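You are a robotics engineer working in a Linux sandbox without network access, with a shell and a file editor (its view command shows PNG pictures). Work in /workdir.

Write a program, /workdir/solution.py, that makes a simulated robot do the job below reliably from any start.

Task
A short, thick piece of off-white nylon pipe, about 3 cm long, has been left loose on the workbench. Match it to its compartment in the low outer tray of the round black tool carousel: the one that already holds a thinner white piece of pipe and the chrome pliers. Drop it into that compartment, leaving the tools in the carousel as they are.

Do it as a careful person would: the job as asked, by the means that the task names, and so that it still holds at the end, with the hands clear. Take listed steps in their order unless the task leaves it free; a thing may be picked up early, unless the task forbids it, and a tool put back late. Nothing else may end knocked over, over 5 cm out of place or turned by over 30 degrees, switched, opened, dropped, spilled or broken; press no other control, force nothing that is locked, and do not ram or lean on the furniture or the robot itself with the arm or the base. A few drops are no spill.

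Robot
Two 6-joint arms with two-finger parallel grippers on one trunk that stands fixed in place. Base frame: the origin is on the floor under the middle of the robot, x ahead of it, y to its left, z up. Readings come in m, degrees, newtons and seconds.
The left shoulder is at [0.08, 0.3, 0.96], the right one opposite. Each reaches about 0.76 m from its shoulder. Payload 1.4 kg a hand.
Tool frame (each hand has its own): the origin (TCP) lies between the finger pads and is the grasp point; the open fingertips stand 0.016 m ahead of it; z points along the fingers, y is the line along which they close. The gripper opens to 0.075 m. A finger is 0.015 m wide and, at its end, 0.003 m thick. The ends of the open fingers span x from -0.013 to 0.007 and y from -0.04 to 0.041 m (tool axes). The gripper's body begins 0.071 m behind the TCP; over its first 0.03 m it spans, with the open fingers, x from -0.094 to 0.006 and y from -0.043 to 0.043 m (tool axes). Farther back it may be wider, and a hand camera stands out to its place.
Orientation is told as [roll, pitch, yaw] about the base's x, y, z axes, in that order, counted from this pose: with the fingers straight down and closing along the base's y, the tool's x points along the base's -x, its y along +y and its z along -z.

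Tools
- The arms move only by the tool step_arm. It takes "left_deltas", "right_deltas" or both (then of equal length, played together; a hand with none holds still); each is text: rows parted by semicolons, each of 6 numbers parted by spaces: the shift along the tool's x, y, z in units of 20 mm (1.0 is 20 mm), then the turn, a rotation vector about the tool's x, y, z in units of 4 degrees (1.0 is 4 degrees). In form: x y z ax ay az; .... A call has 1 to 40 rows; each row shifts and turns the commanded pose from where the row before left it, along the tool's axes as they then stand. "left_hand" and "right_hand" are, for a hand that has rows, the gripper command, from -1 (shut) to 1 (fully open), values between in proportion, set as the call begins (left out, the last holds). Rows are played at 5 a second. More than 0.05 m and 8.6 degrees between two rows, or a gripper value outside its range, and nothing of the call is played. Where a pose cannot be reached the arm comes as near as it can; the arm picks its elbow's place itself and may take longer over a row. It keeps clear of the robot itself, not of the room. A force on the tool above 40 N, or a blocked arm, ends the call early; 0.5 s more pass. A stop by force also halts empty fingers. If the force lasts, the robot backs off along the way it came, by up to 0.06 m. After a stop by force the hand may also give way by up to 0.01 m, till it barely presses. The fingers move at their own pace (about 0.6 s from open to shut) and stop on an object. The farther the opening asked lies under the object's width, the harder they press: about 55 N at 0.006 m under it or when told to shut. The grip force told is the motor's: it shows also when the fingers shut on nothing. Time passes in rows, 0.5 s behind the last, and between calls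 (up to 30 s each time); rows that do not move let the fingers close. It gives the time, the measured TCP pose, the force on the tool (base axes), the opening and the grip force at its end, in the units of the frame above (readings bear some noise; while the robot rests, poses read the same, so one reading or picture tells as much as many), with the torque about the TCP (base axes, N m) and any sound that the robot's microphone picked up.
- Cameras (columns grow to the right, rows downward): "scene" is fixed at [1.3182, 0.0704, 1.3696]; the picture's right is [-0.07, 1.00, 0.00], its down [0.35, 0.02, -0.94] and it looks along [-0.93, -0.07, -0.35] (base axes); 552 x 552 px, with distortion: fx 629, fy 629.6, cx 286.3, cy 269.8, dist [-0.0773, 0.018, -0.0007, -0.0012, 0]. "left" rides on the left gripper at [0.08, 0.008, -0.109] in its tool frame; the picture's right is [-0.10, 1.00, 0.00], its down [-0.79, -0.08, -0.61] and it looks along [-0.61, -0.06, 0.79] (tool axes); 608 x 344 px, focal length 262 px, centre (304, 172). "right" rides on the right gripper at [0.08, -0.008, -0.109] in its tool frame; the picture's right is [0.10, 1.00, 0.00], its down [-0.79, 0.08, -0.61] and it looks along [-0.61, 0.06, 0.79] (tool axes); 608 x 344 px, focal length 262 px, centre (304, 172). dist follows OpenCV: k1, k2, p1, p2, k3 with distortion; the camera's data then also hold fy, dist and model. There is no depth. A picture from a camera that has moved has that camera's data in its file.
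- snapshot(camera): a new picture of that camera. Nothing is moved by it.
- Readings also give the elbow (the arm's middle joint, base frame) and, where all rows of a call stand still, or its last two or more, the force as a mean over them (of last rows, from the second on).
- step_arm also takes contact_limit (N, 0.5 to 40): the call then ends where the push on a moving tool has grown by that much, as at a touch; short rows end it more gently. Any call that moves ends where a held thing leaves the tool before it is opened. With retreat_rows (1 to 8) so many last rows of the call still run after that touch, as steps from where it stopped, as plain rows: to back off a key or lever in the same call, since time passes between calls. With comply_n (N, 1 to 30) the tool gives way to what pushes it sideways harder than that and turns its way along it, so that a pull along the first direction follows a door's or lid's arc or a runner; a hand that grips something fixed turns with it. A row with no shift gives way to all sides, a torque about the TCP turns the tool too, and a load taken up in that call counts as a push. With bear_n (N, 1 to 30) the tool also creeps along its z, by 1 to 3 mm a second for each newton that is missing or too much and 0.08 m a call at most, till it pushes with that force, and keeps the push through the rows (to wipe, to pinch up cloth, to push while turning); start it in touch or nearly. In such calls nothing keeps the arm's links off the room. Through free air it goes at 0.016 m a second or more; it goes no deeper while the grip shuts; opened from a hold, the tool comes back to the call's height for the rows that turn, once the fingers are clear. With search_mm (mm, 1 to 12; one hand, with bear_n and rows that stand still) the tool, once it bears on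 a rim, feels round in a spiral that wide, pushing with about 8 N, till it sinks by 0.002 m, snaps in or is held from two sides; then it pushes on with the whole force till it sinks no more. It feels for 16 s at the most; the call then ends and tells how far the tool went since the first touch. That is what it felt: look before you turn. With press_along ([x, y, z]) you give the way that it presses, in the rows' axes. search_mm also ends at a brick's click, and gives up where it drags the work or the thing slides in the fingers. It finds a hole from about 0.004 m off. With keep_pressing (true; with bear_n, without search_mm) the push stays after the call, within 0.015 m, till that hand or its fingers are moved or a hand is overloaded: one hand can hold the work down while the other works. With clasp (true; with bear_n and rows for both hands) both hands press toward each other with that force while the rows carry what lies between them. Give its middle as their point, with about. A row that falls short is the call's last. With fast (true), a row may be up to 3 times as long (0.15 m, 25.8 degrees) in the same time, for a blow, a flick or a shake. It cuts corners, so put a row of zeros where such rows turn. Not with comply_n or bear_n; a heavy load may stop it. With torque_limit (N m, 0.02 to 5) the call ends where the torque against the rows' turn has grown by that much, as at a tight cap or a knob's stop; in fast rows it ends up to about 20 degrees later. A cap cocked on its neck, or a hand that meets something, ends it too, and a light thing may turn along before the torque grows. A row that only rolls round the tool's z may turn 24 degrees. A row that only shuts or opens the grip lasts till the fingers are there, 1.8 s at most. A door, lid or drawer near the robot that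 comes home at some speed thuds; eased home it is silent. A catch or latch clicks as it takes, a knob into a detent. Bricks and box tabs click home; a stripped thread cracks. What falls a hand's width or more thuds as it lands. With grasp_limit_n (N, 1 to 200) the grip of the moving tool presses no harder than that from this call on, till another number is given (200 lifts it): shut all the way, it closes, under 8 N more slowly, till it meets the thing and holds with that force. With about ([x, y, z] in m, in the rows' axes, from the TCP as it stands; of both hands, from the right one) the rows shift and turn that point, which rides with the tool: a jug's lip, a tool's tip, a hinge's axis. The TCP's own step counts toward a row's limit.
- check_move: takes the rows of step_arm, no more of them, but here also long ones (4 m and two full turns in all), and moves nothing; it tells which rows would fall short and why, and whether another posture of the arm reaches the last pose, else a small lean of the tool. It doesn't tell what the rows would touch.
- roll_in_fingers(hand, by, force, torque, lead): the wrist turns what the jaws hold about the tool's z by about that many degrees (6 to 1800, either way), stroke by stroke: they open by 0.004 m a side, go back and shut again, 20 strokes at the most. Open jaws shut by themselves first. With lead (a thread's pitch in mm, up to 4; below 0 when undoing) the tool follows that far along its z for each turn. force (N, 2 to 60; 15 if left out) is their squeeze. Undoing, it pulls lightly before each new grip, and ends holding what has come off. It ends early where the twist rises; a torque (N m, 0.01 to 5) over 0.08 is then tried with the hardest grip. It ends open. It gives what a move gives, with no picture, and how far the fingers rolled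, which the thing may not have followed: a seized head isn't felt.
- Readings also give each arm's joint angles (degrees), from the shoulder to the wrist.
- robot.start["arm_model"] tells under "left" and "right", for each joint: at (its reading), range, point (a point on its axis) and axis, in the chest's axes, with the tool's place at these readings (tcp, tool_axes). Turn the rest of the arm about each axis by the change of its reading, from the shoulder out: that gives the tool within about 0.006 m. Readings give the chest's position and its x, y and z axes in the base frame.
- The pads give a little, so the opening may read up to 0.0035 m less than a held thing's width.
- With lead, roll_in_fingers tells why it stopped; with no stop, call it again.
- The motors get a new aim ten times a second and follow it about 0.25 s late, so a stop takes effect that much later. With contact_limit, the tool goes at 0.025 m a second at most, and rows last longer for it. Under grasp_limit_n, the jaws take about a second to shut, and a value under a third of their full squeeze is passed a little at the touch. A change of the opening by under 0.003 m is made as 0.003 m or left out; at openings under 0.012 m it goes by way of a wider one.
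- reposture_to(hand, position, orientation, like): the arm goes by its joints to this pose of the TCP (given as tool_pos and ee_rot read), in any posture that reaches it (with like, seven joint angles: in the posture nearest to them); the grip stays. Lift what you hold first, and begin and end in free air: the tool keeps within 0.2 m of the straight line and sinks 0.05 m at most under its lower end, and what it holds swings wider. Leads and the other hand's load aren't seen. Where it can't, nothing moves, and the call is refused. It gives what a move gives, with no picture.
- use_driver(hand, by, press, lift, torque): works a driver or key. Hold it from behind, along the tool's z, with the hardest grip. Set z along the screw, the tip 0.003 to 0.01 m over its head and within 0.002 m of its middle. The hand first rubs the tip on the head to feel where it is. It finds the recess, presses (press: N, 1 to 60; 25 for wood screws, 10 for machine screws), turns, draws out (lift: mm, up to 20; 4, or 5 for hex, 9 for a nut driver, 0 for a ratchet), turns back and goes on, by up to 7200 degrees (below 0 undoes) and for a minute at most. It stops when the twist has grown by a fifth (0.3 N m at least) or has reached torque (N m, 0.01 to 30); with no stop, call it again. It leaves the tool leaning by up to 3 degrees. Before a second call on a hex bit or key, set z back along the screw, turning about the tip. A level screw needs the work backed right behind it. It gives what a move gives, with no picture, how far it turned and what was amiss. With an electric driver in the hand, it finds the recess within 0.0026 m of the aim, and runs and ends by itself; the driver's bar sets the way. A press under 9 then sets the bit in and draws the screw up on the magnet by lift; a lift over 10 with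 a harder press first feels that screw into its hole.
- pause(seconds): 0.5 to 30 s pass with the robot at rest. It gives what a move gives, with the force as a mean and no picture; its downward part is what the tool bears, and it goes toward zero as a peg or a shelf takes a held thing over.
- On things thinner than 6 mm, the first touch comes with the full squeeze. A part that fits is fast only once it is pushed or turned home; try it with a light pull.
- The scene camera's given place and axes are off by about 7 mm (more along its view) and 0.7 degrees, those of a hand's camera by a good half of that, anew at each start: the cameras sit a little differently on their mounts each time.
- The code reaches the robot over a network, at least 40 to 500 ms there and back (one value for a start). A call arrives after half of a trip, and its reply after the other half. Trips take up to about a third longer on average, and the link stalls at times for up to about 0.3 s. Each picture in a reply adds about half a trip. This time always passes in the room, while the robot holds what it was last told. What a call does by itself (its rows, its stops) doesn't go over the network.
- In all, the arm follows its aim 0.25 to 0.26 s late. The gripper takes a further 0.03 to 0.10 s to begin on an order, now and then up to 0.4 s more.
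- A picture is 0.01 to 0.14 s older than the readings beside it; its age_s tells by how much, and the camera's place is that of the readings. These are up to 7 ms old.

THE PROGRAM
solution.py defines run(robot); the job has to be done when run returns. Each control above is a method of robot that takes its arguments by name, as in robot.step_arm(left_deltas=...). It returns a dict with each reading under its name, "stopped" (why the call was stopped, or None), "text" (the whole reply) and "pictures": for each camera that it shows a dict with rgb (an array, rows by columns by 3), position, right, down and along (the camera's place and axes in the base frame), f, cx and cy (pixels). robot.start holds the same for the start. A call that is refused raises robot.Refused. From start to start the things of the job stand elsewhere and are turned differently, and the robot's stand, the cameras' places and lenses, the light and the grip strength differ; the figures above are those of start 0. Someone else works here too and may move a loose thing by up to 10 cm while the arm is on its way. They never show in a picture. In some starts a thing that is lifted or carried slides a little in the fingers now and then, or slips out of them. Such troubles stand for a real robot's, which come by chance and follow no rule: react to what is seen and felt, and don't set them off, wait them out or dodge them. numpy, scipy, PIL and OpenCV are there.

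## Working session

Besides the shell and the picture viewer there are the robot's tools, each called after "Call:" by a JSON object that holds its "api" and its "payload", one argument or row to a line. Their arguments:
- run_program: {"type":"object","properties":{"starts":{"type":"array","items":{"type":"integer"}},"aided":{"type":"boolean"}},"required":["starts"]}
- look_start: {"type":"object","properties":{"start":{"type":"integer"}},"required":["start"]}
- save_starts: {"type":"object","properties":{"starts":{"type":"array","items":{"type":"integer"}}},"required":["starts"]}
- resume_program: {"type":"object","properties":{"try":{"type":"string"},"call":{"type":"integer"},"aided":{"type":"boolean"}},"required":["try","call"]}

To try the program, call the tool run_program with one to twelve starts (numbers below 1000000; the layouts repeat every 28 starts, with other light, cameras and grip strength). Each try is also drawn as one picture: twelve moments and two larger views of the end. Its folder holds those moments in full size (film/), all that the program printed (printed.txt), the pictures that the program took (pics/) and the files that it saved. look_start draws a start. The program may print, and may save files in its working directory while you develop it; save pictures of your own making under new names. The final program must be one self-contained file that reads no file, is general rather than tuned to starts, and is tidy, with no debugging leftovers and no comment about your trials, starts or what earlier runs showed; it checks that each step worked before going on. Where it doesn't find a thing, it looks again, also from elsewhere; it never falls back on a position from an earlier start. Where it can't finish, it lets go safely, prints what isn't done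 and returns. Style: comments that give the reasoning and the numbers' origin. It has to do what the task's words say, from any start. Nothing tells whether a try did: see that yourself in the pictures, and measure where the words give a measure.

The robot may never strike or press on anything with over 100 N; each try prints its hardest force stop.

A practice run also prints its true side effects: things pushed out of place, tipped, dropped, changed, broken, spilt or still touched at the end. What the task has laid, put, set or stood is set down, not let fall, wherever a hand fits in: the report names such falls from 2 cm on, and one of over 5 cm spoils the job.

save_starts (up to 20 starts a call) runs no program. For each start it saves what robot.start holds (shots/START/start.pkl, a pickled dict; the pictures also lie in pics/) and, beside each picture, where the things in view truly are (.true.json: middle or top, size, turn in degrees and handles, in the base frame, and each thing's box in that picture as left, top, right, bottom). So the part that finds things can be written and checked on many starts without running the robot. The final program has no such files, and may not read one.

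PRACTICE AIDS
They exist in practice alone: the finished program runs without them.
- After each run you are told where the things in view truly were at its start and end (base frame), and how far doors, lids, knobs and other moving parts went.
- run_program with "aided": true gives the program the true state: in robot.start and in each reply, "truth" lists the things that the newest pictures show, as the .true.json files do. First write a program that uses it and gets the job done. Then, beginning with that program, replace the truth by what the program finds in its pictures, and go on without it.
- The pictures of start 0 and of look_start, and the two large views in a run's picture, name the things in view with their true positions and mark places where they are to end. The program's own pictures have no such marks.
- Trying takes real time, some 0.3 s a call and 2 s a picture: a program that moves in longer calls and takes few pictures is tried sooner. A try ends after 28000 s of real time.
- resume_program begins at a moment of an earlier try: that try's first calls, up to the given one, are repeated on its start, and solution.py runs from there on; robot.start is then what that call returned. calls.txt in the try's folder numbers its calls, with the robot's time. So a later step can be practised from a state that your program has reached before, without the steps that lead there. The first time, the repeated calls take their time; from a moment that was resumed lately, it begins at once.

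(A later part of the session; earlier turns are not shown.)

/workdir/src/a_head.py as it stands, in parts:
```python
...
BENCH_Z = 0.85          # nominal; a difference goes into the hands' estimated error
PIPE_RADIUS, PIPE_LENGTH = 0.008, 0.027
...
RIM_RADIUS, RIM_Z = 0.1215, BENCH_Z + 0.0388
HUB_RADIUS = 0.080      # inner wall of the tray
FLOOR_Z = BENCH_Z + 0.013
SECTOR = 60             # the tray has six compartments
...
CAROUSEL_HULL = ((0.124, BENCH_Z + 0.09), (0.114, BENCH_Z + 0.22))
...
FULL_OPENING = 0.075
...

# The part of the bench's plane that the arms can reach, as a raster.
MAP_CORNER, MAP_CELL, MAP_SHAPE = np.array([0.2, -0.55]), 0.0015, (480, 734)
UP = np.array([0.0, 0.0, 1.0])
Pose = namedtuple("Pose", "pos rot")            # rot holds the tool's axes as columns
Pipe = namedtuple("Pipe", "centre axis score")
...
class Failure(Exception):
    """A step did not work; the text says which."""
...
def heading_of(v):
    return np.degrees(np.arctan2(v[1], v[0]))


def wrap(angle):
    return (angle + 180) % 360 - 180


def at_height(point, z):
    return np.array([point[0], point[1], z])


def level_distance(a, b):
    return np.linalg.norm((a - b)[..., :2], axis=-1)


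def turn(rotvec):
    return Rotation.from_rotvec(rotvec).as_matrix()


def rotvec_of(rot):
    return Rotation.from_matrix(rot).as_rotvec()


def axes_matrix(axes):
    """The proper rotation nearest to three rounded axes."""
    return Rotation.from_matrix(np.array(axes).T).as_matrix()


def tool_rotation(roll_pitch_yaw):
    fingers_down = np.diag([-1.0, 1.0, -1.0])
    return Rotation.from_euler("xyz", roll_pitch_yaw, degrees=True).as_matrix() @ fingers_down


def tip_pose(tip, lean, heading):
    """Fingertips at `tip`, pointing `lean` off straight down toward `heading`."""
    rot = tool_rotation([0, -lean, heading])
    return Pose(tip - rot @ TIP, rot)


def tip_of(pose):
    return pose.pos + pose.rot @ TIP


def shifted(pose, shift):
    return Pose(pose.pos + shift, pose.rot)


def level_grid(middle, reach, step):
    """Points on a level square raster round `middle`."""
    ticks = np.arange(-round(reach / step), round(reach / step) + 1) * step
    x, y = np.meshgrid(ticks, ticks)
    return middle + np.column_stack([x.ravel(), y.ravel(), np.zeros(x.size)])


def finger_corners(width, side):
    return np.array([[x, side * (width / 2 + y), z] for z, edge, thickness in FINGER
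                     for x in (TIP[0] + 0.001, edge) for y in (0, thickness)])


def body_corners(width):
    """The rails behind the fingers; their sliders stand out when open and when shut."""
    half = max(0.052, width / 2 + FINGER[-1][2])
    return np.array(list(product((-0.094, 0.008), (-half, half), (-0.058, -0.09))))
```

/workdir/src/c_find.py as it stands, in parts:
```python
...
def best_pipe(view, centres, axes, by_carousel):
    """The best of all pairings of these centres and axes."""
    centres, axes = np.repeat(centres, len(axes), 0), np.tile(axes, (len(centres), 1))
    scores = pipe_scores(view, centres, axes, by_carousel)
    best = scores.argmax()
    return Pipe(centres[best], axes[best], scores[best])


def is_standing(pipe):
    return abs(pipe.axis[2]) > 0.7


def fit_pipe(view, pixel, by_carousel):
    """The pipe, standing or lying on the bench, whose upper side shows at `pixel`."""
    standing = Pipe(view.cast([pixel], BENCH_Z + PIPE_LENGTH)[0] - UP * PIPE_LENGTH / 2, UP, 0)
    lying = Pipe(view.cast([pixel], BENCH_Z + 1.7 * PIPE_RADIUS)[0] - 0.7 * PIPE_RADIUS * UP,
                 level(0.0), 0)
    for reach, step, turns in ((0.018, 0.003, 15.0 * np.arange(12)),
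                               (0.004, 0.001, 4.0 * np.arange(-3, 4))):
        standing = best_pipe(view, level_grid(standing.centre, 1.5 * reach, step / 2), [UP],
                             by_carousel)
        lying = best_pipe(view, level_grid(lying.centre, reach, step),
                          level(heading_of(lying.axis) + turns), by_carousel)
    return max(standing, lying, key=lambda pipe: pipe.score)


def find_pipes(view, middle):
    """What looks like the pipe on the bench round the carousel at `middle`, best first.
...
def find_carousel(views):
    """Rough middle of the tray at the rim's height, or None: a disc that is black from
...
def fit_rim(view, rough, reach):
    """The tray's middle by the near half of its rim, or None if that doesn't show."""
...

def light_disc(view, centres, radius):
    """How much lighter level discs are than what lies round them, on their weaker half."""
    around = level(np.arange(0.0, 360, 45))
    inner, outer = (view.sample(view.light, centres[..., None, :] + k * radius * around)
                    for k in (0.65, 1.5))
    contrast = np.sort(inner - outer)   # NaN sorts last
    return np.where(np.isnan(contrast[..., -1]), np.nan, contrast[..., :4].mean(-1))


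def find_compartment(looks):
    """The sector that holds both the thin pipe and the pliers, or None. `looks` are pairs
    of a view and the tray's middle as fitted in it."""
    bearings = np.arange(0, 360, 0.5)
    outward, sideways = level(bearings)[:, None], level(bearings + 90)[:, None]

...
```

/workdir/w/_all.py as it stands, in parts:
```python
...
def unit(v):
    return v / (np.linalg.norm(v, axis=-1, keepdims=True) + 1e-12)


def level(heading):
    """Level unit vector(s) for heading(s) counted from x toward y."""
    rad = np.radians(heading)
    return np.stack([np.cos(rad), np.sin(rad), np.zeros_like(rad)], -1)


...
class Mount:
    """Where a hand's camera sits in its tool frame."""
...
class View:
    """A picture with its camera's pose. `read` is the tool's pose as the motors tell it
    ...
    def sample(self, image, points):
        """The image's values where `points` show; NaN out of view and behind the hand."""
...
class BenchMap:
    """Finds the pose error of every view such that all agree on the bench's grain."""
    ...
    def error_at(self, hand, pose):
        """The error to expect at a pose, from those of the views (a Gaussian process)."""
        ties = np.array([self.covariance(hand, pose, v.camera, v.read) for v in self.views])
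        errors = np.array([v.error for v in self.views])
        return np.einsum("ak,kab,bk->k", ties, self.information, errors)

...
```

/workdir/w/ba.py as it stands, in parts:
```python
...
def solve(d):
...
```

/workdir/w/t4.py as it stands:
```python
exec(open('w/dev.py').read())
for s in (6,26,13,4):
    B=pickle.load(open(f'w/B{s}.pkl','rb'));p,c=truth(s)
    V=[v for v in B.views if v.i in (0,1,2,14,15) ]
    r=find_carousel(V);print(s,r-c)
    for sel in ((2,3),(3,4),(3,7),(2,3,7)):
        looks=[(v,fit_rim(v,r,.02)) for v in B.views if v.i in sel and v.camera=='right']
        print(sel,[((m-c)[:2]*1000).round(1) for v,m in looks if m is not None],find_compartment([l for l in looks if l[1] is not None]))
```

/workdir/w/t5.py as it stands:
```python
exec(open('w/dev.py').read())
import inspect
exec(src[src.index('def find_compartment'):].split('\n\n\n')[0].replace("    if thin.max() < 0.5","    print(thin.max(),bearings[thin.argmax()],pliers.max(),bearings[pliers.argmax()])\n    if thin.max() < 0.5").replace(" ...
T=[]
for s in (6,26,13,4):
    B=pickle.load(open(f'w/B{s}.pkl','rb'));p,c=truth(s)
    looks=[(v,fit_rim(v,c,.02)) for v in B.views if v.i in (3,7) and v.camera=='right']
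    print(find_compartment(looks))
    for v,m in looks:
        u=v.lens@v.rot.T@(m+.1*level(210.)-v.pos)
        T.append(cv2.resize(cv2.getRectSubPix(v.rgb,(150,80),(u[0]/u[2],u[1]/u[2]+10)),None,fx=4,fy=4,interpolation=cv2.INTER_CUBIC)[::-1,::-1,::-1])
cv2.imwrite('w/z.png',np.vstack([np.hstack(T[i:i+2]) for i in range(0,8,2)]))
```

View /workdir/w/z.png

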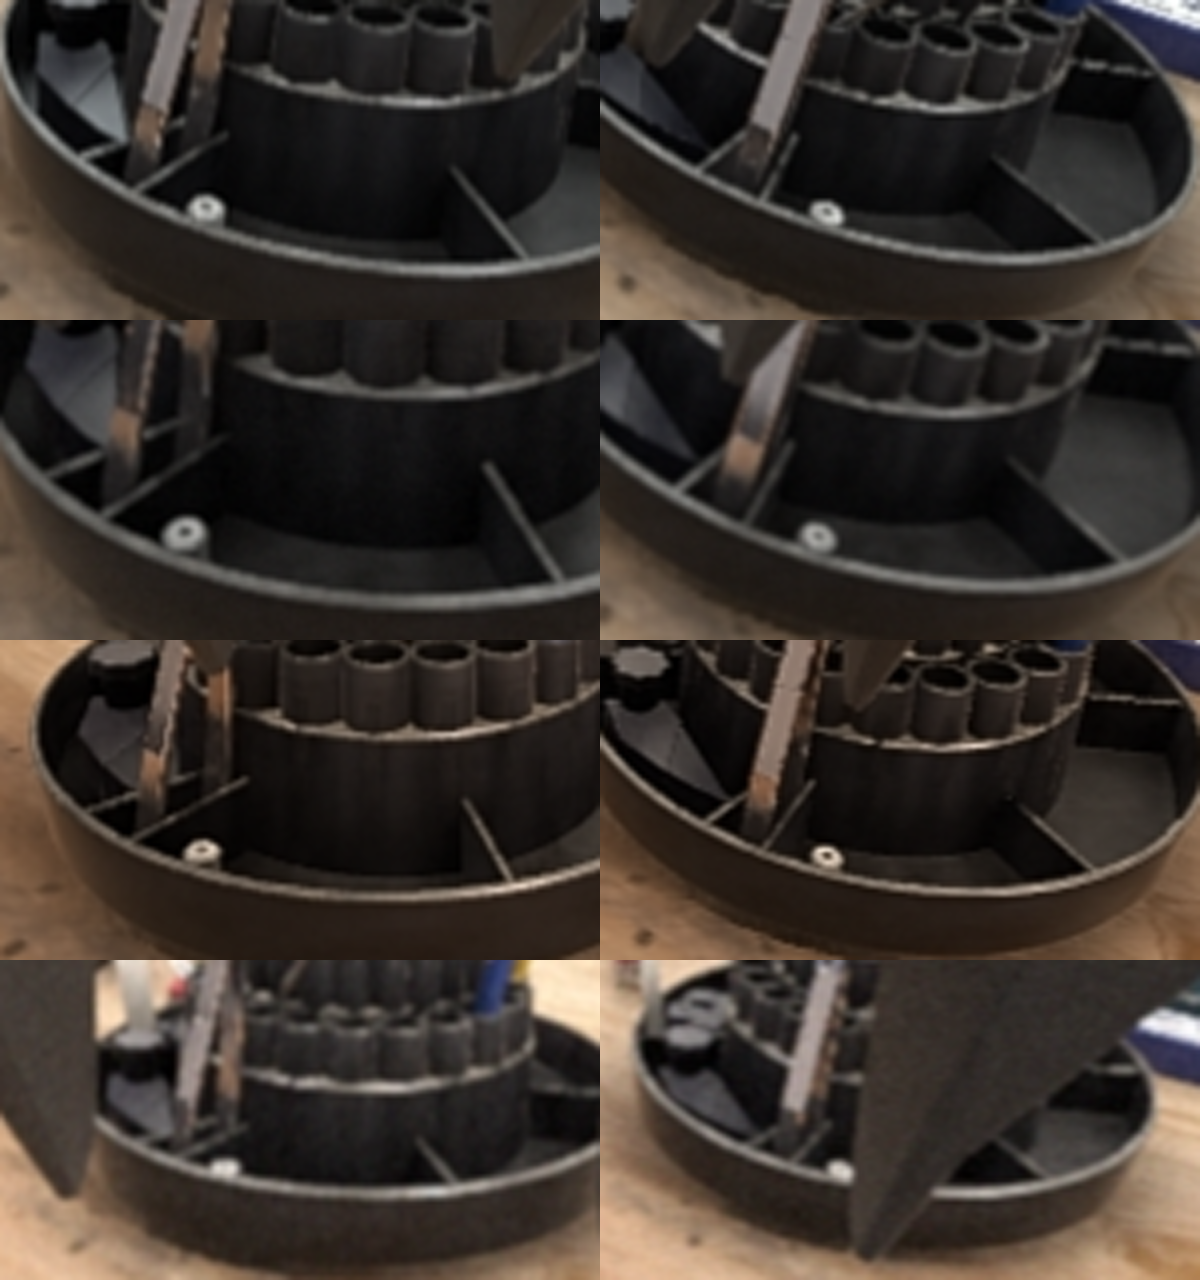

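```bash
cd /workdir && python - <<'E'
p='src/c_find.py';s=open(p).read()
a=s.index("def light_disc");b=s.index("def find_compartment")
s=s[:a]+'''def light_disc(view, centres, radius):
    """How much lighter level discs are than what shows beside and behind them. In front
    of a pipe's top its own side or the rim may show, so that part is left out."""
    sight = unit(view.pos - centres)[..., None, :]
    across = unit(np.cross(UP, sight))
    arc = np.radians([-20, 20, 55, 90, 125, 160, 200])[:, None]
    halo = 1.6 * radius * (np.cos(arc) * across + np.sin(arc) * np.cross(sight, across))
    ring = 0.6 * radius * level(np.arange(0.0, 360, 45))
    inner, outer = (np.sort(view.sample(view.light, centres[..., None, :] + points))
                    for points in (ring, halo))
    return inner[..., :5].mean(-1) - outer[..., -3:].mean(-1)


'''+s[b:]
open(p,'w').write(s)
E
sed -i 's/print(thin.max(),/print(np.where(abs(bearings-198)>5,thin,0).max(),thin.max(),/' w/t5.py; python w/t5.py; python w/t4.py | cut -c1-200
```

```text
0.48414111137390137 1.2969218492507935 198.0 0.9475381469726563 183.0
0.5299055500175474 179.5
Compartment(first=np.float64(179.5), thin=np.float64(198.0), pliers=np.float64(183.0))
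0.42123591899871826 1.3988512754440308 197.5 0.6129239400227865 182.5
0.7355627239782245 179.5
Compartment(first=np.float64(179.5), thin=np.float64(197.5), pliers=np.float64(182.5))
0.3706878423690796 1.653012990951538 198.0 0.9579040890648252 183.0
0.8839792629069635 179.0
Compartment(first=np.float64(179.0), thin=np.float64(198.0), pliers=np.float64(183.0))
0.20046281814575195 0.511693000793457 198.0 0.8071562903267997 183.0
0.4601440085801793 179.0
Compartment(first=np.float64(179.0), thin=np.float64(198.0), pliers=np.float64(183.0))
6 [0. 0. 0.]
(2, 3) [array([-0.7,  3. ]), array([-0.7,  3.3])] Compartment(first=np.float64(179.0), thin=np.float64(198.5), pliers=np.float64(184.5))
(3, 4) [array([-0.7,  3.3]), array([-0.2,  3. ])] Compartment(first=np.float64(179.5), thin=np.float64(198.5), pliers=np.float64(180.5))
(3, 7) [array([-0.7,  3.3]), array([-0.7,  2.5])] Compartment(first=np.float64(179.5), thin=np.float64(198.0), pliers=np.float64(183.0))
(2, 3, 7) [array([-0.7,  3. ]), array([-0.7,  3.3]), array([-0.7,  2.5])] Compartment(first=np.float64(179.0), thin=np.float64(198.0), pliers=np.float64(183.0))
26 [0.005 0.    0.   ]
(2, 3) [array([5.2, 1.3]), array([4.8, 1. ])] Compartment(first=np.float64(179.5), thin=np.float64(197.5), pliers=np.float64(182.5))
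(3, 4) [array([4.8, 1. ]), array([5.2, 0.5])] Compartment(first=np.float64(179.5), thin=np.float64(198.0), pliers=np.float64(193.5))
(3, 7) [array([4.8, 1. ]), array([4.8, 0.8])] Compartment(first=np.float64(179.5), thin=np.float64(197.5), pliers=np.float64(182.5))
(2, 3, 7) [array([5.2, 1.3]), array([4.8, 1. ]), array([4.8, 0.8])] Compartment(first=np.float64(179.5), thin=np.float64(197.5), pliers=np.float64(182.5))
13 [0. 0. 0.]
(2, 3) [array([1.8, 1.8]), array([1.8, 1.5])] Compartment(first=np.float64(179.5), thin=np.float64(198.0), pliers=np.float64(183.5))
(3, 4) [array([1.8, 1.5]), array([2.5, 2. ])] Compartment(first=np.float64(179.5), thin=np.float64(199.0), pliers=np.float64(196.0))
(3, 7) [array([1.8, 1.5]), array([1.8, 1.8])] Compartment(first=np.float64(179.0), thin=np.float64(198.0), pliers=np.float64(183.0))
(2, 3, 7) [array([1.8, 1.8]), array([1.8, 1.5]), array([1.8, 1.8])] Compartment(first=np.float64(179.5), thin=np.float64(198.0), pliers=np.float64(183.0))
4 [0. 0. 0.]
(2, 3) [array([4., 0.]), array([ 4. , -0.8])] Compartment(first=np.float64(179.0), thin=np.float64(198.0), pliers=np.float64(179.5))
(3, 4) [array([ 4. , -0.8]), array([ 3.5, -1. ])] Compartment(first=np.float64(179.0), thin=np.float64(198.0), pliers=np.float64(179.5))
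(3, 7) [array([ 4. , -0.8]), array([ 3. , -0.5])] Compartment(first=np.float64(179.0), thin=np.float64(198.0), pliers=np.float64(183.0))
(2, 3, 7) [array([4., 0.]), array([ 4. , -0.8]), array([ 3. , -0.5])] Compartment(first=np.float64(179.0), thin=np.float64(198.0), pliers=np.float64(183.0))
```

```bash
cd /workdir && cat > src/d_arm.py <<'E'
# ---------------------------------------------------------------- arms

class Arm:
    """An arm's kinematics, to tell beforehand which poses it reaches."""

    def __init__(self, model, chest):
        joints = [k for k, axis in enumerate(model["axis"]) if any(axis)]
        self.rest = np.radians(model["at"])[joints]
        self.limits = np.radians(model["range"])[joints].T
        self.points = chest.pos + np.array(model["point"])[joints] @ chest.rot.T
        self.axes = unit(np.array(model["axis"])[joints]) @ chest.rot.T
        self.tool = Pose(chest.pos + chest.rot @ model["tcp"],
                         chest.rot @ axes_matrix(model["tool_axes"]))

    def forward(self, angles):
        """The tool's pose, and a point on each joint's axis with its direction."""
        rot, shift, points, axes = np.eye(3), np.zeros(3), [], []
        for angle, point, axis in zip(angles - self.rest, self.points, self.axes):
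            points.append(rot @ point + shift)
            axes.append(rot @ axis)
            rot = rot @ cv2.Rodrigues(axis * angle)[0]
            shift = points[-1] - rot @ point
        return Pose(rot @ self.tool.pos + shift, rot @ self.tool.rot), np.array(points), axes

    def reaches(self, pose, spare):
        """Whether the pose leaves `spare` degrees to each joint's limit, and twice as many
        millimetres to the arm's full stretch. Solved by damped least squares."""
        weights = np.repeat([1.0, 0.2], 3)   # a radian counts as much as the hand is long
        angles = self.rest
        for _ in range(30):
            tool, points, axes = self.forward(angles)
            miss = np.r_[pose.pos - tool.pos, cv2.Rodrigues(pose.rot @ tool.rot.T)[0][:, 0]]
            if np.linalg.norm(miss * weights) < 0.0003:
                upper, fore, span = np.linalg.norm(points[[2, 3, 3]] - points[[1, 2, 1]], axis=1)
                return span < upper + fore - 0.002 * spare
            slope = np.hstack([np.cross(axes, tool.pos - points), axes]) * weights
            step = np.linalg.solve(slope @ slope.T + 1e-5 * np.eye(6), slope @ (miss * weights))
            angles = np.clip(angles + step * min(1, 0.4 / np.abs(step).max()),
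                             self.limits[0] + np.radians(spare), self.limits[1] - np.radians(spare))
        return False


class Hand:
    """Moves one hand and takes its pictures. Poses given to it are true ones."""

    def __init__(self, name, robot, bench):
        self.name, self.robot, self.bench = name, robot, bench
        self.side = 1 if name == "left" else -1
        start = robot.start
        chest = Pose(np.array(start["chest position"]), axes_matrix(start["chest axes"]))
        self.arm = Arm(start["arm_model"][name], chest)
        self.note(start)
        self.command = self.read
        self.mount = Mount(start["pictures"][name], self.read)
        self.held = None   # the pipe in tool axes, while it is in the fingers

    def note(self, reply):
        self.read = Pose(np.array(reply[f"{self.name}_tool_pos"], float),
                         tool_rotation(reply[f"{self.name}_ee_rot"]))
        self.width = reply[f"{self.name}_width"]

    @property
    def pose(self):
        error = self.bench.error_at(self.name, self.read)
        return Pose(self.read.pos + error[3:], self.read.rot @ turn(error[:3]))

    def as_read(self, pose):
        """What the motors will tell when the hand truly is at `pose`."""
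        read = pose
        for _ in range(2):
            error = self.bench.error_at(self.name, read)
            read = Pose(pose.pos - error[3:], pose.rot @ turn(-error[:3]))
        return read

    def reaches(self, pose, spare=5):
        return self.arm.reaches(self.as_read(pose), spare)

    def easiest_heading(self, point):
        return heading_of(point - self.arm.points[0])

    def own_pose(self, x, y, height, lean, inward):
        """A pose that is mirrored between the two hands."""
        return tip_pose(np.array([x, self.side * y, BENCH_Z + height]), lean, -self.side * inward)

    def look(self):
        picture = self.robot.snapshot(camera=self.name)["pictures"][self.name]
        return self.bench.add(View(self.name, picture, self.mount, self.width))

    def play(self, commands, opening=None, **limits):
        """Steps the commanded pose through `commands` and lets the arm come to rest."""
        if opening is not None:
            limits[f"{self.name}_hand"] = 2 * opening / FULL_OPENING - 1
        commands = [self.command, *commands]
        commands += 2 * commands[-1:]
        rows = [np.r_[a.rot.T @ (b.pos - a.pos) / 0.02, np.degrees(rotvec_of(a.rot.T @ b.rot)) / 4]
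                for a, b in zip(commands, commands[1:])]
        for first in range(0, len(rows), 40):
            text = "; ".join(" ".join(f"{v:.5f}" for v in row) for row in rows[first:first + 40])
            reply = self.robot.step_arm(**{f"{self.name}_deltas": text}, **limits)
            self.note(reply)
            self.command = commands[min(first + 40, len(rows))]
            stop = reply["stopped"] or "out of reach" in reply["text"] and "out of reach"
            if stop:
                self.command = self.read   # the robot goes on from where it has stopped
            if self.held and self.width < PIPE_RADIUS:
                self.held = None
                raise Failure("the pipe slipped out of the fingers")
            if stop:
                raise Failure(f"the {self.name} arm was stopped: {stop}")

    def move(self, *stops, opening=None, gently=False):
        """Straight from stop to stop, at 0.1 m/s or, gently, at a quarter of that."""
        path = sweep([self.command, *map(self.as_read, stops)], 0.005 if gently else 0.02)
        self.play(path, opening, **({"contact_limit": TOUCH_LIMIT} if gently else {}))

    def settle(self, pose):
        """The soft joints come to rest some millimetres off: lead the command by that."""
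        goal = self.as_read(pose)
        for _ in range(6):
            miss = goal.pos - self.read.pos
            if np.linalg.norm(miss) < 0.0012:
                return
            if np.linalg.norm(self.command.pos + miss - goal.pos) > 0.025:
                break   # more than sag and friction account for
            self.play([shifted(self.command, 0.8 * miss)], contact_limit=TOUCH_LIMIT)
        if np.linalg.norm(goal.pos - self.read.pos) > 0.004:
            raise Failure(f"the {self.name} hand does not get to its place")

    def creep(self, pose):
        """A short gentle move that keeps the command's lead, and ends right at `pose`."""
        lead = self.command.pos - self.read.pos
        self.move(shifted(pose, lead), gently=True)
        self.settle(pose)

    def set_opening(self, opening):
        self.play(4 * [self.command], opening)


E
cat > src/e_job.py <<'E'
# ---------------------------------------------------------------- the job

def grasp_pose(pipe, lean, heading):
    """The fingertips go half way down a standing pipe, and under a lying one's middle."""
    height = PIPE_LENGTH - GRIP_DEPTH if is_standing(pipe) else PIPE_RADIUS / 2
    return tip_pose(at_height(pipe.centre, BENCH_Z + height), lean, heading)


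def backed_off(pose, up, back):
    """The pose raised, and drawn back against the way that the fingers point."""
    return shifted(pose, up * UP - back * unit(np.cross(pose.rot[:, 1], UP)))


def holding_pose(held, spot, lean, heading):
    """The pose that brings the held pipe's lowest point to `spot`."""
    rot = tool_rotation([0, -lean, heading])
    upright = abs(rot[2] @ held.axis)
    half_height = upright * PIPE_LENGTH / 2 + PIPE_RADIUS * max(0, 1 - upright ** 2) ** 0.5
    return Pose(spot + half_height * UP - rot @ held.centre, rot)


class Job:
    def __init__(self, robot):
        self.robot, self.bench = robot, BenchMap()
        self.hands = [Hand(name, robot, self.bench) for name in ("left", "right")]
        self.out = set()          # the hands that are not parked
        self.middle = None        # of the tray, at the rim's height
        self.compartment = None
        self.placing = None       # hand, lean and heading for reaching into the compartment
        self.last_seen = None     # where the pipe was seen or let go last
        self.fresh = []           # views that are newer than anything that moved the pipe

    # -------- getting about

    def room(self, pose, opening):
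        """The gap between the hand and the carousel with its tools."""
        if self.middle is None:
            return np.inf
        points = pose.pos + hand_points(opening) @ pose.rot.T
        radius = level_distance(points, self.middle)
        return min(np.maximum(radius - r, points[:, 2] - top).min() for r, top in CAROUSEL_HULL)

    def travel(self, hand, goal, opening=None):
        """Takes the hand to `goal`, straight or in a bow round the carousel."""
        start, width = hand.pose, max(hand.width, opening or 0)
        needed = min(0.017, self.room(start, width), self.room(goal, width)) - 0.002
        routes = [[]]
        if self.middle is not None:
            between = [blend(start, goal, share) for share in (0.1, 0.5, 0.9)]
            routes += [[shifted(pose, bow * level(heading_of(pose.pos - self.middle)))
                        for pose in between] for bow in (0.03, 0.06, 0.1, 0.15)]
        routes.append([hand.own_pose(0.42, 0.2, 0.08, 35, 20)])   # all joints near mid-range
        for stops in routes:
            if all(self.room(pose, width) >= needed and hand.reaches(pose, spare=0.5)
                   for pose in sweep([start, *stops, goal], 0.02)):
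                self.out.add(hand)
                return hand.move(*stops, goal, opening=opening)
        raise Failure(f"the {hand.name} hand has no free way")

    def park(self, hands):
        for hand in hands & self.out:
            self.travel(hand, hand.own_pose(0.33, 0.38, 0.16, 18, 0))
            self.out.remove(hand)

    def go_alone(self, hand, goal, opening):
        self.park(self.out - {hand})
        self.travel(hand, goal, opening)

    def look_at(self, target, heading):
        """A picture of `target` from about `heading`, as near and steep as a hand gets."""
        options = []
        for hand, swing, lean, distance in product(self.hands, range(-30, 31, 10), range(15, 50, 5),
                                                   np.arange(0.23, 0.4, 0.02)):
            rot = tool_rotation([0, -lean, heading + swing])
            # The camera sees past the fingers from 4 to 28 degrees ahead of their direction.
            sight = tool_rotation([0, -lean - 17, heading + swing])[:, 2]
            pose = Pose(target - distance * sight - rot @ hand.mount.pos, rot)
            awkward = abs(wrap(heading + swing - hand.easiest_heading(target)))
            options.append((distance / 0.06 + lean / 12 + abs(swing) / 15 + awkward / 40, hand, pose))
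        for _, hand, pose in sorted(options, key=lambda option: option[0]):
            if (tip_of(pose)[2] > BENCH_Z + 0.06 and self.room(pose, FULL_OPENING) > 0.02
                    and hand.reaches(pose)):
                self.go_alone(hand, pose, FULL_OPENING)
                self.fresh.append(hand.look())
                return self.fresh[-1]
        return None

    # -------- the carousel

    def raise_hands(self):
        """Lifts the hands off the bench. On the way their cameras have the fingertips
        before bare wood, and are tied to the scene camera."""
        pictures = self.robot.start["pictures"]
        self.bench.add(View("scene", pictures["scene"]))
        for hand in self.hands:
            self.bench.add(View(hand.name, pictures[hand.name], hand.mount, hand.width))
        for hand in self.hands:
            hand.move(shifted(hand.pose, 0.04 * UP), hand.own_pose(0.43, 0.29, 0.07, 8, 0),
                      opening=FULL_OPENING)
            self.fresh.append(hand.look())

    def survey(self):
        """Pictures of the whole bench from both hands."""
        for hand in sorted(self.hands, key=lambda hand: hand not in self.out):
            self.travel(hand, hand.own_pose(0.4, 0.24, 0.18, 22, 25), FULL_OPENING)
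        self.fresh += [hand.look() for hand in self.hands]
        return self.fresh[-2:]

    def scene_view(self):
        return self.bench.add(View("scene", self.robot.snapshot(camera="scene")["pictures"]["scene"]))

    def match_compartment(self):
        """Looks into the tray from one side after another till the compartment is known."""
        views = self.survey()
        self.middle = find_carousel(views + [self.scene_view()])
        if self.middle is None:
            raise Failure("the carousel is not in sight")
        looks = []
        for swing in (40, 15, -25, 70, -60):
            heading = heading_of(self.middle) + swing
            view = self.look_at(self.middle - DROP_RADIUS * level(heading), heading)
            middle = view and fit_rim(view, self.middle, 0.02)
            if middle is not None:
                self.middle = middle
                looks.append((view, middle))
                compartment = len(looks) > 1 and find_compartment(looks)
                if compartment:
                    return self.plan_placing(compartment)
        raise Failure("no compartment shows both the thin pipe and the pliers")

    def plan_placing(self, compartment):
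        """Picks the emptiest spot of the compartment, and the way to reach in there."""
        bounds = np.array([*compartment, compartment.first + SECTOR])
        bearings = compartment.first + np.arange(SECTOR)
        self.bearing = bearings[np.abs(wrap(bearings[:, None] - bounds)).min(1).argmax()]
        tip = self.middle + DROP_RADIUS * level(self.bearing)
        for swing, lean, hand in product((0, -7, 7, -14, 14), (PLACE_LEAN, PLACE_LEAN + 4),
                                         self.hands[::1 if tip[1] > self.middle[1] else -1]):
            heading = self.bearing + 180 + swing
            if all(hand.reaches(tip_pose(tip + up * UP, lean, heading), 3) for up in (-0.01, 0.03)):
                self.compartment, self.placing = compartment, (hand, lean, heading)
                return
        raise Failure("no hand reaches into the compartment")

    # -------- taking the pipe

    def search(self):
        """Yields batches of views to find the pipe in: those at hand, then ever new ones."""
        yield self.fresh
        if self.last_seen is not None:
            hand = min(self.out or self.hands, key=lambda h: level_distance(h.read.pos, self.last_seen))
            yield [self.look_at(self.last_seen, hand.easiest_heading(self.last_seen))]
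        yield self.survey()
        for bearing in (180, 135, 225, 95, 265):
            place = at_height(self.middle + 0.18 * level(bearing), BENCH_Z)
            yield [self.look_at(place, 0.4 * (bearing - 180))]
        yield [self.scene_view()]

    def sight_pipe(self):
        """Brings a hand over the pipe, and returns its grasp and the pipe as seen from there."""
        refuted = []
        for views in self.search():
            seen = [pipe for view in views if view for pipe in find_pipes(view, self.middle)]
            for pipe in sorted(seen, key=lambda pipe: -pipe.score):
                if pipe.score < 0.7 or any(level_distance(pipe.centre, p) < 0.02 for p in refuted):
                    continue
                found = self.hover_over(pipe)
                if found:
                    return found
                refuted.append(pipe.centre)
                break
        raise Failure("the pipe is nowhere to be seen within reach")

    def plan_grasp(self, pipe):
        """Hand, lean and heading to take the pipe with, or None. Best is a grasp that can
        go straight on to the compartment and keeps 2 cm off the carousel."""
        options = []
        for hand, swing, lean in product(self.hands, range(-75, 76, 5), (GRASP_LEAN, 40, 30, 20)):
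            heading = hand.easiest_heading(pipe.centre) + swing
            # A lying pipe is taken by its sides or by its ends.
            skew = 0 if is_standing(pipe) else (heading - heading_of(pipe.axis) + 45) % 90 - 45
            room = self.room(grasp_pose(pipe, lean, heading), GRASP_OPENING)
            if room > 0 and abs(skew) < 20:
                cost = (3 * (not self.can_place(hand, lean)) + abs(swing) / 30 + abs(skew) / 5
                        + abs(lean - 45) / 30 + max(0, 0.02 - room) / 0.003)
                options.append((cost, hand, lean, heading))
        for _, hand, lean, heading in sorted(options, key=lambda option: option[0]):
            pose = grasp_pose(pipe, lean, heading)
            if hand.reaches(pose) and hand.reaches(backed_off(pose, *HOVER)):
                return hand, lean, heading
        return None

    def can_place(self, hand, lean):
        return hand is self.placing[0] and lean == GRASP_LEAN

    def hover_over(self, pipe):
        """Goes to look at the pipe from just above its grasp, and follows it if it has been
        moved meanwhile. None if it isn't there."""
        for _ in range(4):
            grasp = self.plan_grasp(pipe)
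            if grasp is None:
                return None
            hand, lean, heading = grasp
            self.last_seen = pipe.centre
            self.go_alone(hand, backed_off(grasp_pose(pipe, lean, heading), *HOVER), FULL_OPENING)
            near = [seen for seen in find_pipes(hand.look(), self.middle)
                    if seen.score > 0.7 and level_distance(seen.centre, pipe.centre) < 0.13]
            if not near:
                return None
            if is_same(near[0], pipe):
                return grasp, near[0]
            pipe = near[0]
        return None

    def pick_up(self):
        """Returns the hand that holds the pipe just off the bench, and its lean."""
        (hand, lean, heading), pipe = self.sight_pipe()
        self.fresh = []
        above = backed_off(grasp_pose(pipe, lean, heading), 0.03, 0)
        hand.move(above, opening=GRASP_OPENING)
        hand.settle(above)
        pipe = refit_pipe(hand.look(), pipe)
        if pipe.score < 0.6:
            raise Failure("the pipe is no longer under the hand")
        hand.creep(grasp_pose(pipe, lean, heading))
        hand.set_opening(0)
        if not 2 * PIPE_RADIUS - 0.005 < hand.width < PIPE_LENGTH + 0.002:
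            raise Failure("the fingers missed the pipe")
        pose = hand.pose
        centre = pose.rot.T @ (pipe.centre - pose.pos) * [1, 0, 1]   # the fingers centre it
        hand.held = Pipe(centre, pose.rot.T @ pipe.axis, pipe.score)
        hand.move(backed_off(pose, CARRY_HEIGHT, 0.005), gently=True)
        return hand, lean

    # -------- putting it down

    def release(self, hand):
        hand.held = None
        hand.set_opening(hand.width + 0.014)

    def hand_over(self, hand, lean):
        """Stands the pipe on bare wood before the carousel, where both hands get at it."""
        for bearing, radius in product((180, 165, 195), (0.22, 0.26)):
            spot = at_height(self.middle + radius * level(bearing), BENCH_Z)
            wood = [view.sample(view.wood, level_grid(spot, 0.04, 0.01)) for view in self.bench.views]
            pose = holding_pose(hand.held, spot, lean, hand.easiest_heading(spot))
            if np.nan_to_num(wood).max(0).min() > 0.5 and hand.reaches(pose):
                self.travel(hand, shifted(pose, CARRY_HEIGHT * UP))
                hand.creep(shifted(pose, 0.001 * UP))
                return self.release(hand)
        raise Failure("there is no free spot to hand the pipe over")

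    def deliver(self, hand):
        """Carries the pipe to the tray, lifts it over the rim and lowers it in."""
        _, lean, heading = self.placing

        def pose_for(z, back):
            spot = self.middle + DROP_RADIUS * level(self.bearing) + (z - RIM_Z) * UP
            return backed_off(holding_pose(hand.held, spot, lean, heading), 0, back)

        over_rim = RIM_Z + 0.012
        self.travel(hand, pose_for(BENCH_Z + CARRY_HEIGHT + 0.005, 0.07))
        hand.move(pose_for(over_rim, 0.06))
        hand.settle(pose_for(over_rim, 0.06))
        hand.look()
        hand.creep(pose_for(over_rim, 0))
        pose = pose_for(FLOOR_Z + 0.003, 0)
        # The fingers' lower edge slopes up over the rim, and is to stay 4 mm above it.
        inside = RIM_RADIUS - 0.003 - level_distance(tip_of(pose), self.middle)
        lowest = self.middle[2] + 0.004 - inside / np.tan(np.radians(lean))
        hand.creep(shifted(pose, max(0, lowest - tip_of(pose)[2]) * UP))
        self.release(hand)

    def withdraw(self):
        """Lifts an empty hand that is down at the pipe straight off it, then draws it back."""
        for hand in self.out:
            pose = hand.pose
            if tip_of(pose)[2] < BENCH_Z + 0.06 or self.room(pose, hand.width) < 0.01:
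                self.last_seen = at_height(tip_of(pose), BENCH_Z)
                hand.move(backed_off(pose, 0.025, 0.004), gently=True)
                hand.move(backed_off(pose, 0.06, 0.07))

    def is_delivered(self):
        target = self.middle + DROP_RADIUS * level(self.bearing)
        self.look_at(target, self.bearing + 180)
        return True

    def do(self):
        self.raise_hands()
        for _ in range(ATTEMPTS):
            try:
                if self.compartment is None:
                    self.match_compartment()
                hand, lean = self.pick_up()
                if self.can_place(hand, lean):
                    self.deliver(hand)
                else:
                    self.hand_over(hand, lean)
            except Failure as failure:
                print(f"Trying again, as {failure}.")
            self.withdraw()
            if level_distance(self.last_seen, self.middle) < RIM_RADIUS + 0.03 and self.is_delivered():
                self.park(set(self.hands))
                return


def run(robot):
    Job(robot).do()
E
python - <<'E'
p='/workdir/src/a_head.py';s=open(p).read()
s=s.replace('''# The part of the bench's plane''','''# How the pipe is handled.
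PLACE_LEAN = 54         # leaning back so far, the hand's body stays 15 mm off the tools
GRASP_LEAN = 50         # nearly the same, but the hand's camera stays 2 cm off the bench
GRASP_OPENING = 0.05
GRIP_DEPTH = 0.013      # the pipe's free half reaches nearly down to the tray's floor
HOVER = (0.065, 0.03)   # above and behind its grasp the hand has the pipe in full view
CARRY_HEIGHT = 0.015
DROP_RADIUS = (HUB_RADIUS + RIM_RADIUS) / 2 - 0.001
TOUCH_LIMIT = 20        # N; the joints' friction alone reads up to 15
ATTEMPTS = 8

# The part of the bench's plane''')
s=s.replace('''def level_grid(''','''def blend(a, b, share):
    return Pose(a.pos + share * (b.pos - a.pos), a.rot @ turn(share * rotvec_of(a.rot.T @ b.rot)))


def sweep(stops, step):
    """Poses `step` apart along straight legs; a turn counts by the wrist's arc, 0.23 m back."""
    poses = []
    for a, b in zip(stops, stops[1:]):
        way = max(np.linalg.norm(b.pos - a.pos), 0.23 * np.linalg.norm(rotvec_of(a.rot.T @ b.rot)))
        count = int(way / step) + 1
        poses += [blend(a, b, (k + 1) / count) for k in range(count)]
    return poses


def level_grid(''')
s+='''def hand_points(width):
    """Points on the hull of the fingers, the body and the wrist behind it."""
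    wrist = np.array(list(product((-0.094, 0.008), (-0.045, 0, 0.045), (-0.058, -0.16, -0.26))))
    return np.vstack([finger_corners(width, -1), finger_corners(width, 1), body_corners(width),
                      wrist])


'''
open(p,'w').write(s)
p='/workdir/src/c_find.py';s=open(p).read()
s=s.replace('''def fit_pipe(view''','''def is_same(pipe, other):
    """Within 1 cm and about 20 degrees."""
    return level_distance(pipe.centre, other.centre) < 0.01 and abs(pipe.axis @ other.axis) > 0.94


def refit_pipe(view, pipe):
    """The pipe within a few millimetres of where it was seen before."""
    axes = [UP] if is_standing(pipe) else level(heading_of(pipe.axis) + 4.0 * np.arange(-2, 3))
    return best_pipe(view, level_grid(pipe.centre, 0.007, 0.0005), axes, True)


def fit_pipe(view''')
open(p,'w').write(s)
E
tail -c 300 src/a_head.py | cat -A | tail -5
cat > w/wrap.py <<'E'


# ---- development wrapper
import pickle as _pk, traceback as _tb, time as _time
_run = run
class _Spy:
    def __init__(s, robot):
        s.r=robot; s.start=robot.start; s.Refused=robot.Refused; s.log=[('start',{},robot.start,'')]; s.f=open('log.txt','w'); s.job=None
    def __getattr__(s,name):
        def call(**k):
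            where='/'.join(f.name for f in _tb.extract_stack()[:-1] if f.name not in('run','do','<module>','play','<listcomp>') and f.filename==_tb.extract_stack()[-1].filename)
            r=getattr(s.r,name)(**k); s.log.append((name,k,r,where))
            n=len(s.log)-1
            if name=='step_arm':
                h='left' if 'left_deltas' in k else 'right'
                s.pending=(n,h,r,where,k[h+'_deltas'].count(';')+1)
            else:
                t=[t for t in (r.get('truth') or []) if isinstance(t,dict) and t.get('name')=='thick nylon spacer']
                print(n,name,k,where,t[0].get('centre') if t else '',file=s.f,flush=True)
            return r
        return call
def _r(v,k=1): return np.round(np.array(v)*1000,k).tolist()
def run(robot):
    spy=_Spy(robot); G=globals(); T0=_time.process_time()
    def say(*a): print('     ',*a,file=spy.f,flush=True)
    play0=Hand.play
    def play(self,*a,**k):
        try: return play0(self,*a,**k)
        finally:
            n,h,r,where,rows=spy.pending
            print(n,'%.1f'%r['time_s'],h[0],where,rows,'tip',_r(tip_of(self.pose)),'read-cmd',_r(self.read.pos-self.command.pos),'rot',r[h+'_ee_rot'],'F',r[h+'_contact_force'],'w',r[h+'_width'],r['stopped'] or '',[l for l in r['text'].split('\n') if not l.startswith(('left_','right_','time_s','chest'))] or '',file=spy.f,flush=True)
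    Hand.play=play
    def spy_fn(name,fmt):
        f0=G[name]
        def f(*a,**k):
            r=f0(*a,**k); say(name,fmt(r) if r is not None else None); return r
        G[name]=f
    P=lambda p:(_r(p.centre),np.round(p.axis,2).tolist(),round(float(p.score),2))
    spy_fn('find_pipes',lambda r:[P(p) for p in r[:4] if p.score>.45]); spy_fn('refit_pipe',P)
    spy_fn('find_carousel',_r); spy_fn('fit_rim',_r); spy_fn('find_compartment',lambda c:[float(v) for v in c])
    for n_ in ('fit_held','pipe_in_tray'):
        if n_ in G: spy_fn(n_,P)
    add0=BenchMap.add
    def add(self,v):
        r=add0(self,v); n=len(self.views)-1
        spy.log[-1][2].setdefault('errs',{})[v.camera]=(v.error.copy(),v.mount.pos.copy() if v.mount else None)
        say('view',v.camera,'err',np.degrees(v.error[:3]).round(2).tolist(),_r(v.error[3:]),'links',[len(p[0]) for (a,b),p in self.links.items() if a==n],'tips',len(v.mount.sightings) if v.mount else '')
        return r
    BenchMap.add=add
    try: _run(spy)
    except Exception: print(_tb.format_exc()[-900:]); say(_tb.format_exc())
    say('cpu',_time.process_time()-T0)
    _pk.dump(spy.log,open('log.pkl','wb'))
E
cat > w/build.sh <<'E'
cd /workdir; cat src/*.py > solution.py; if [ "$1" = dev ]; then cat w/wrap.py >> solution.py; fi; python -m py_compile solution.py && wc -l solution.py
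E
sh w/build.sh dev; df -h /workdir | tail -1
```

```text
    wrist = np.array(list(product((-0.094, 0.008), (-0.045, 0, 0.045), (-0.058, -0.16, -0.26))))$
    return np.vstack([finger_corners(width, -1), finger_corners(width, 1), body_corners(width),$
                      wrist])$
$
$
1155 solution.py
/dev/vda        252G  2.2G   79G   3% /
```

Call:
{"api": "run_program", "payload": {
  "starts": [6],
  "aided": true
}}

```text
start 6: the program ran to its end; ended at 96 s after 49 calls; force stops 0; side effects: none; picture: runs/006_start6/film.png
truly, at the start (base frame, m): thick nylon spacer middle [0.508, 0.028, 0.863], turned 14.0 degrees; carousel front pocket top [0.618, -0.157, 0.863], turned -145.0 degrees; thin nylon spacer middle [0.593, -0.134, 0.875], turned -90.0 degrees; chrome flat-nose pliers middle [0.613, -0.106, 0.939], turned -87.0 degrees; flat-nose pliers handle middle [0.621, -0.106, 0.937], turned to -0.0 degrees (shut 0.0, open 28.0); steel probe middle [0.635, -0.124, 0.947], turned 117.0 degrees; tray power lead middle [0.712, 0.255, 0.921], turned to 0.0 degrees (shut 0.0, open -25.0); flat precision screwdriver middle [0.697, -0.176, 0.96], turned 115.0 degrees; round file middle [0.652, -0.105, 0.993], turned 115.0 degrees; wedge gauge middle [0.619, -0.053, 0.882], turned -65.0 degrees; tool carousel middle [0.7, -0.1, 0.894], turned to 0.0 degrees (shut 0.0, open 360.0); rudder servo wheel middle [0.758, 0.293, 0.954], turned to 0.0 degrees (shut 0.0, open 45.0); hull end cap middle [0.685, 0.55, 0.858], turned -90.0 degrees; notched glue spreader middle [0.667, 0.016, 0.899], turned -163.0 degrees; plane servo wheel middle [0.782, 0.307, 0.953], turned to -0.0 degrees (shut 0.0, open 45.0); cross precision screwdriver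 middle [0.755, -0.153, 0.96], turned 116.0 degrees
truly, at the end (base frame, m): thick nylon spacer middle [0.619, -0.162, 0.876], turned 16.0 degrees; carousel front pocket top [0.618, -0.157, 0.863], turned -145.0 degrees; vice jaw middle [0.38, -0.67, 0.92], slid to 0.0 (shut 0.0, open 0.08); thin nylon spacer middle [0.593, -0.134, 0.875], turned -90.0 degrees; chrome flat-nose pliers middle [0.613, -0.106, 0.939], turned -87.0 degrees; steel probe middle [0.635, -0.124, 0.947], turned 116.0 degrees; deck hatch plate middle [0.7, -0.41, 0.853], turned -90.0 degrees; flat-nose pliers handle middle [0.621, -0.105, 0.937], turned to -0.0 degrees (shut 0.0, open 28.0); tray power lead middle [0.712, 0.255, 0.921], turned to 0.0 degrees (shut 0.0, open -25.0); round file middle [0.652, -0.105, 0.993], turned 115.0 degrees; hull end cap middle [0.685, 0.55, 0.858], turned -90.0 degrees; flat precision screwdriver middle [0.697, -0.176, 0.96], turned 115.0 degrees; rudder servo wheel middle [0.758, 0.293, 0.954], turned to 0.0 degrees (shut 0.0, open 45.0); steel parts dish middle [0.7, -0.58, 0.871], turned -90.0 degrees
truly, parts that move: flat-nose pliers handle turns from 0 (shut) to 28 (open) degrees: -0 at the start, -0 to -0 on the way, -0 at the end; tray power lead turns from 0 (shut) to -25 (open) degrees: 0 at the start, 0 to 0 on the way, 0 at the end; tool carousel turns from 0 (shut) to 360 (open) degrees: 0 at the start, -0.3 to 0 on the way, -0.3 at the end; rudder servo wheel turns from 0 (shut) to 45 (open) degrees: 0 at the start, 0 to 0 on the way, 0 at the end; plane servo wheel turns from 0 (shut) to 45 (open) degrees: -0 at the start, -0 to -0 on the way, -0 at the end; vice jaw slides from 0 (shut) to 80 (open) mm: 0 at the start, 0 to 0 on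 the way, 0 at the end
```

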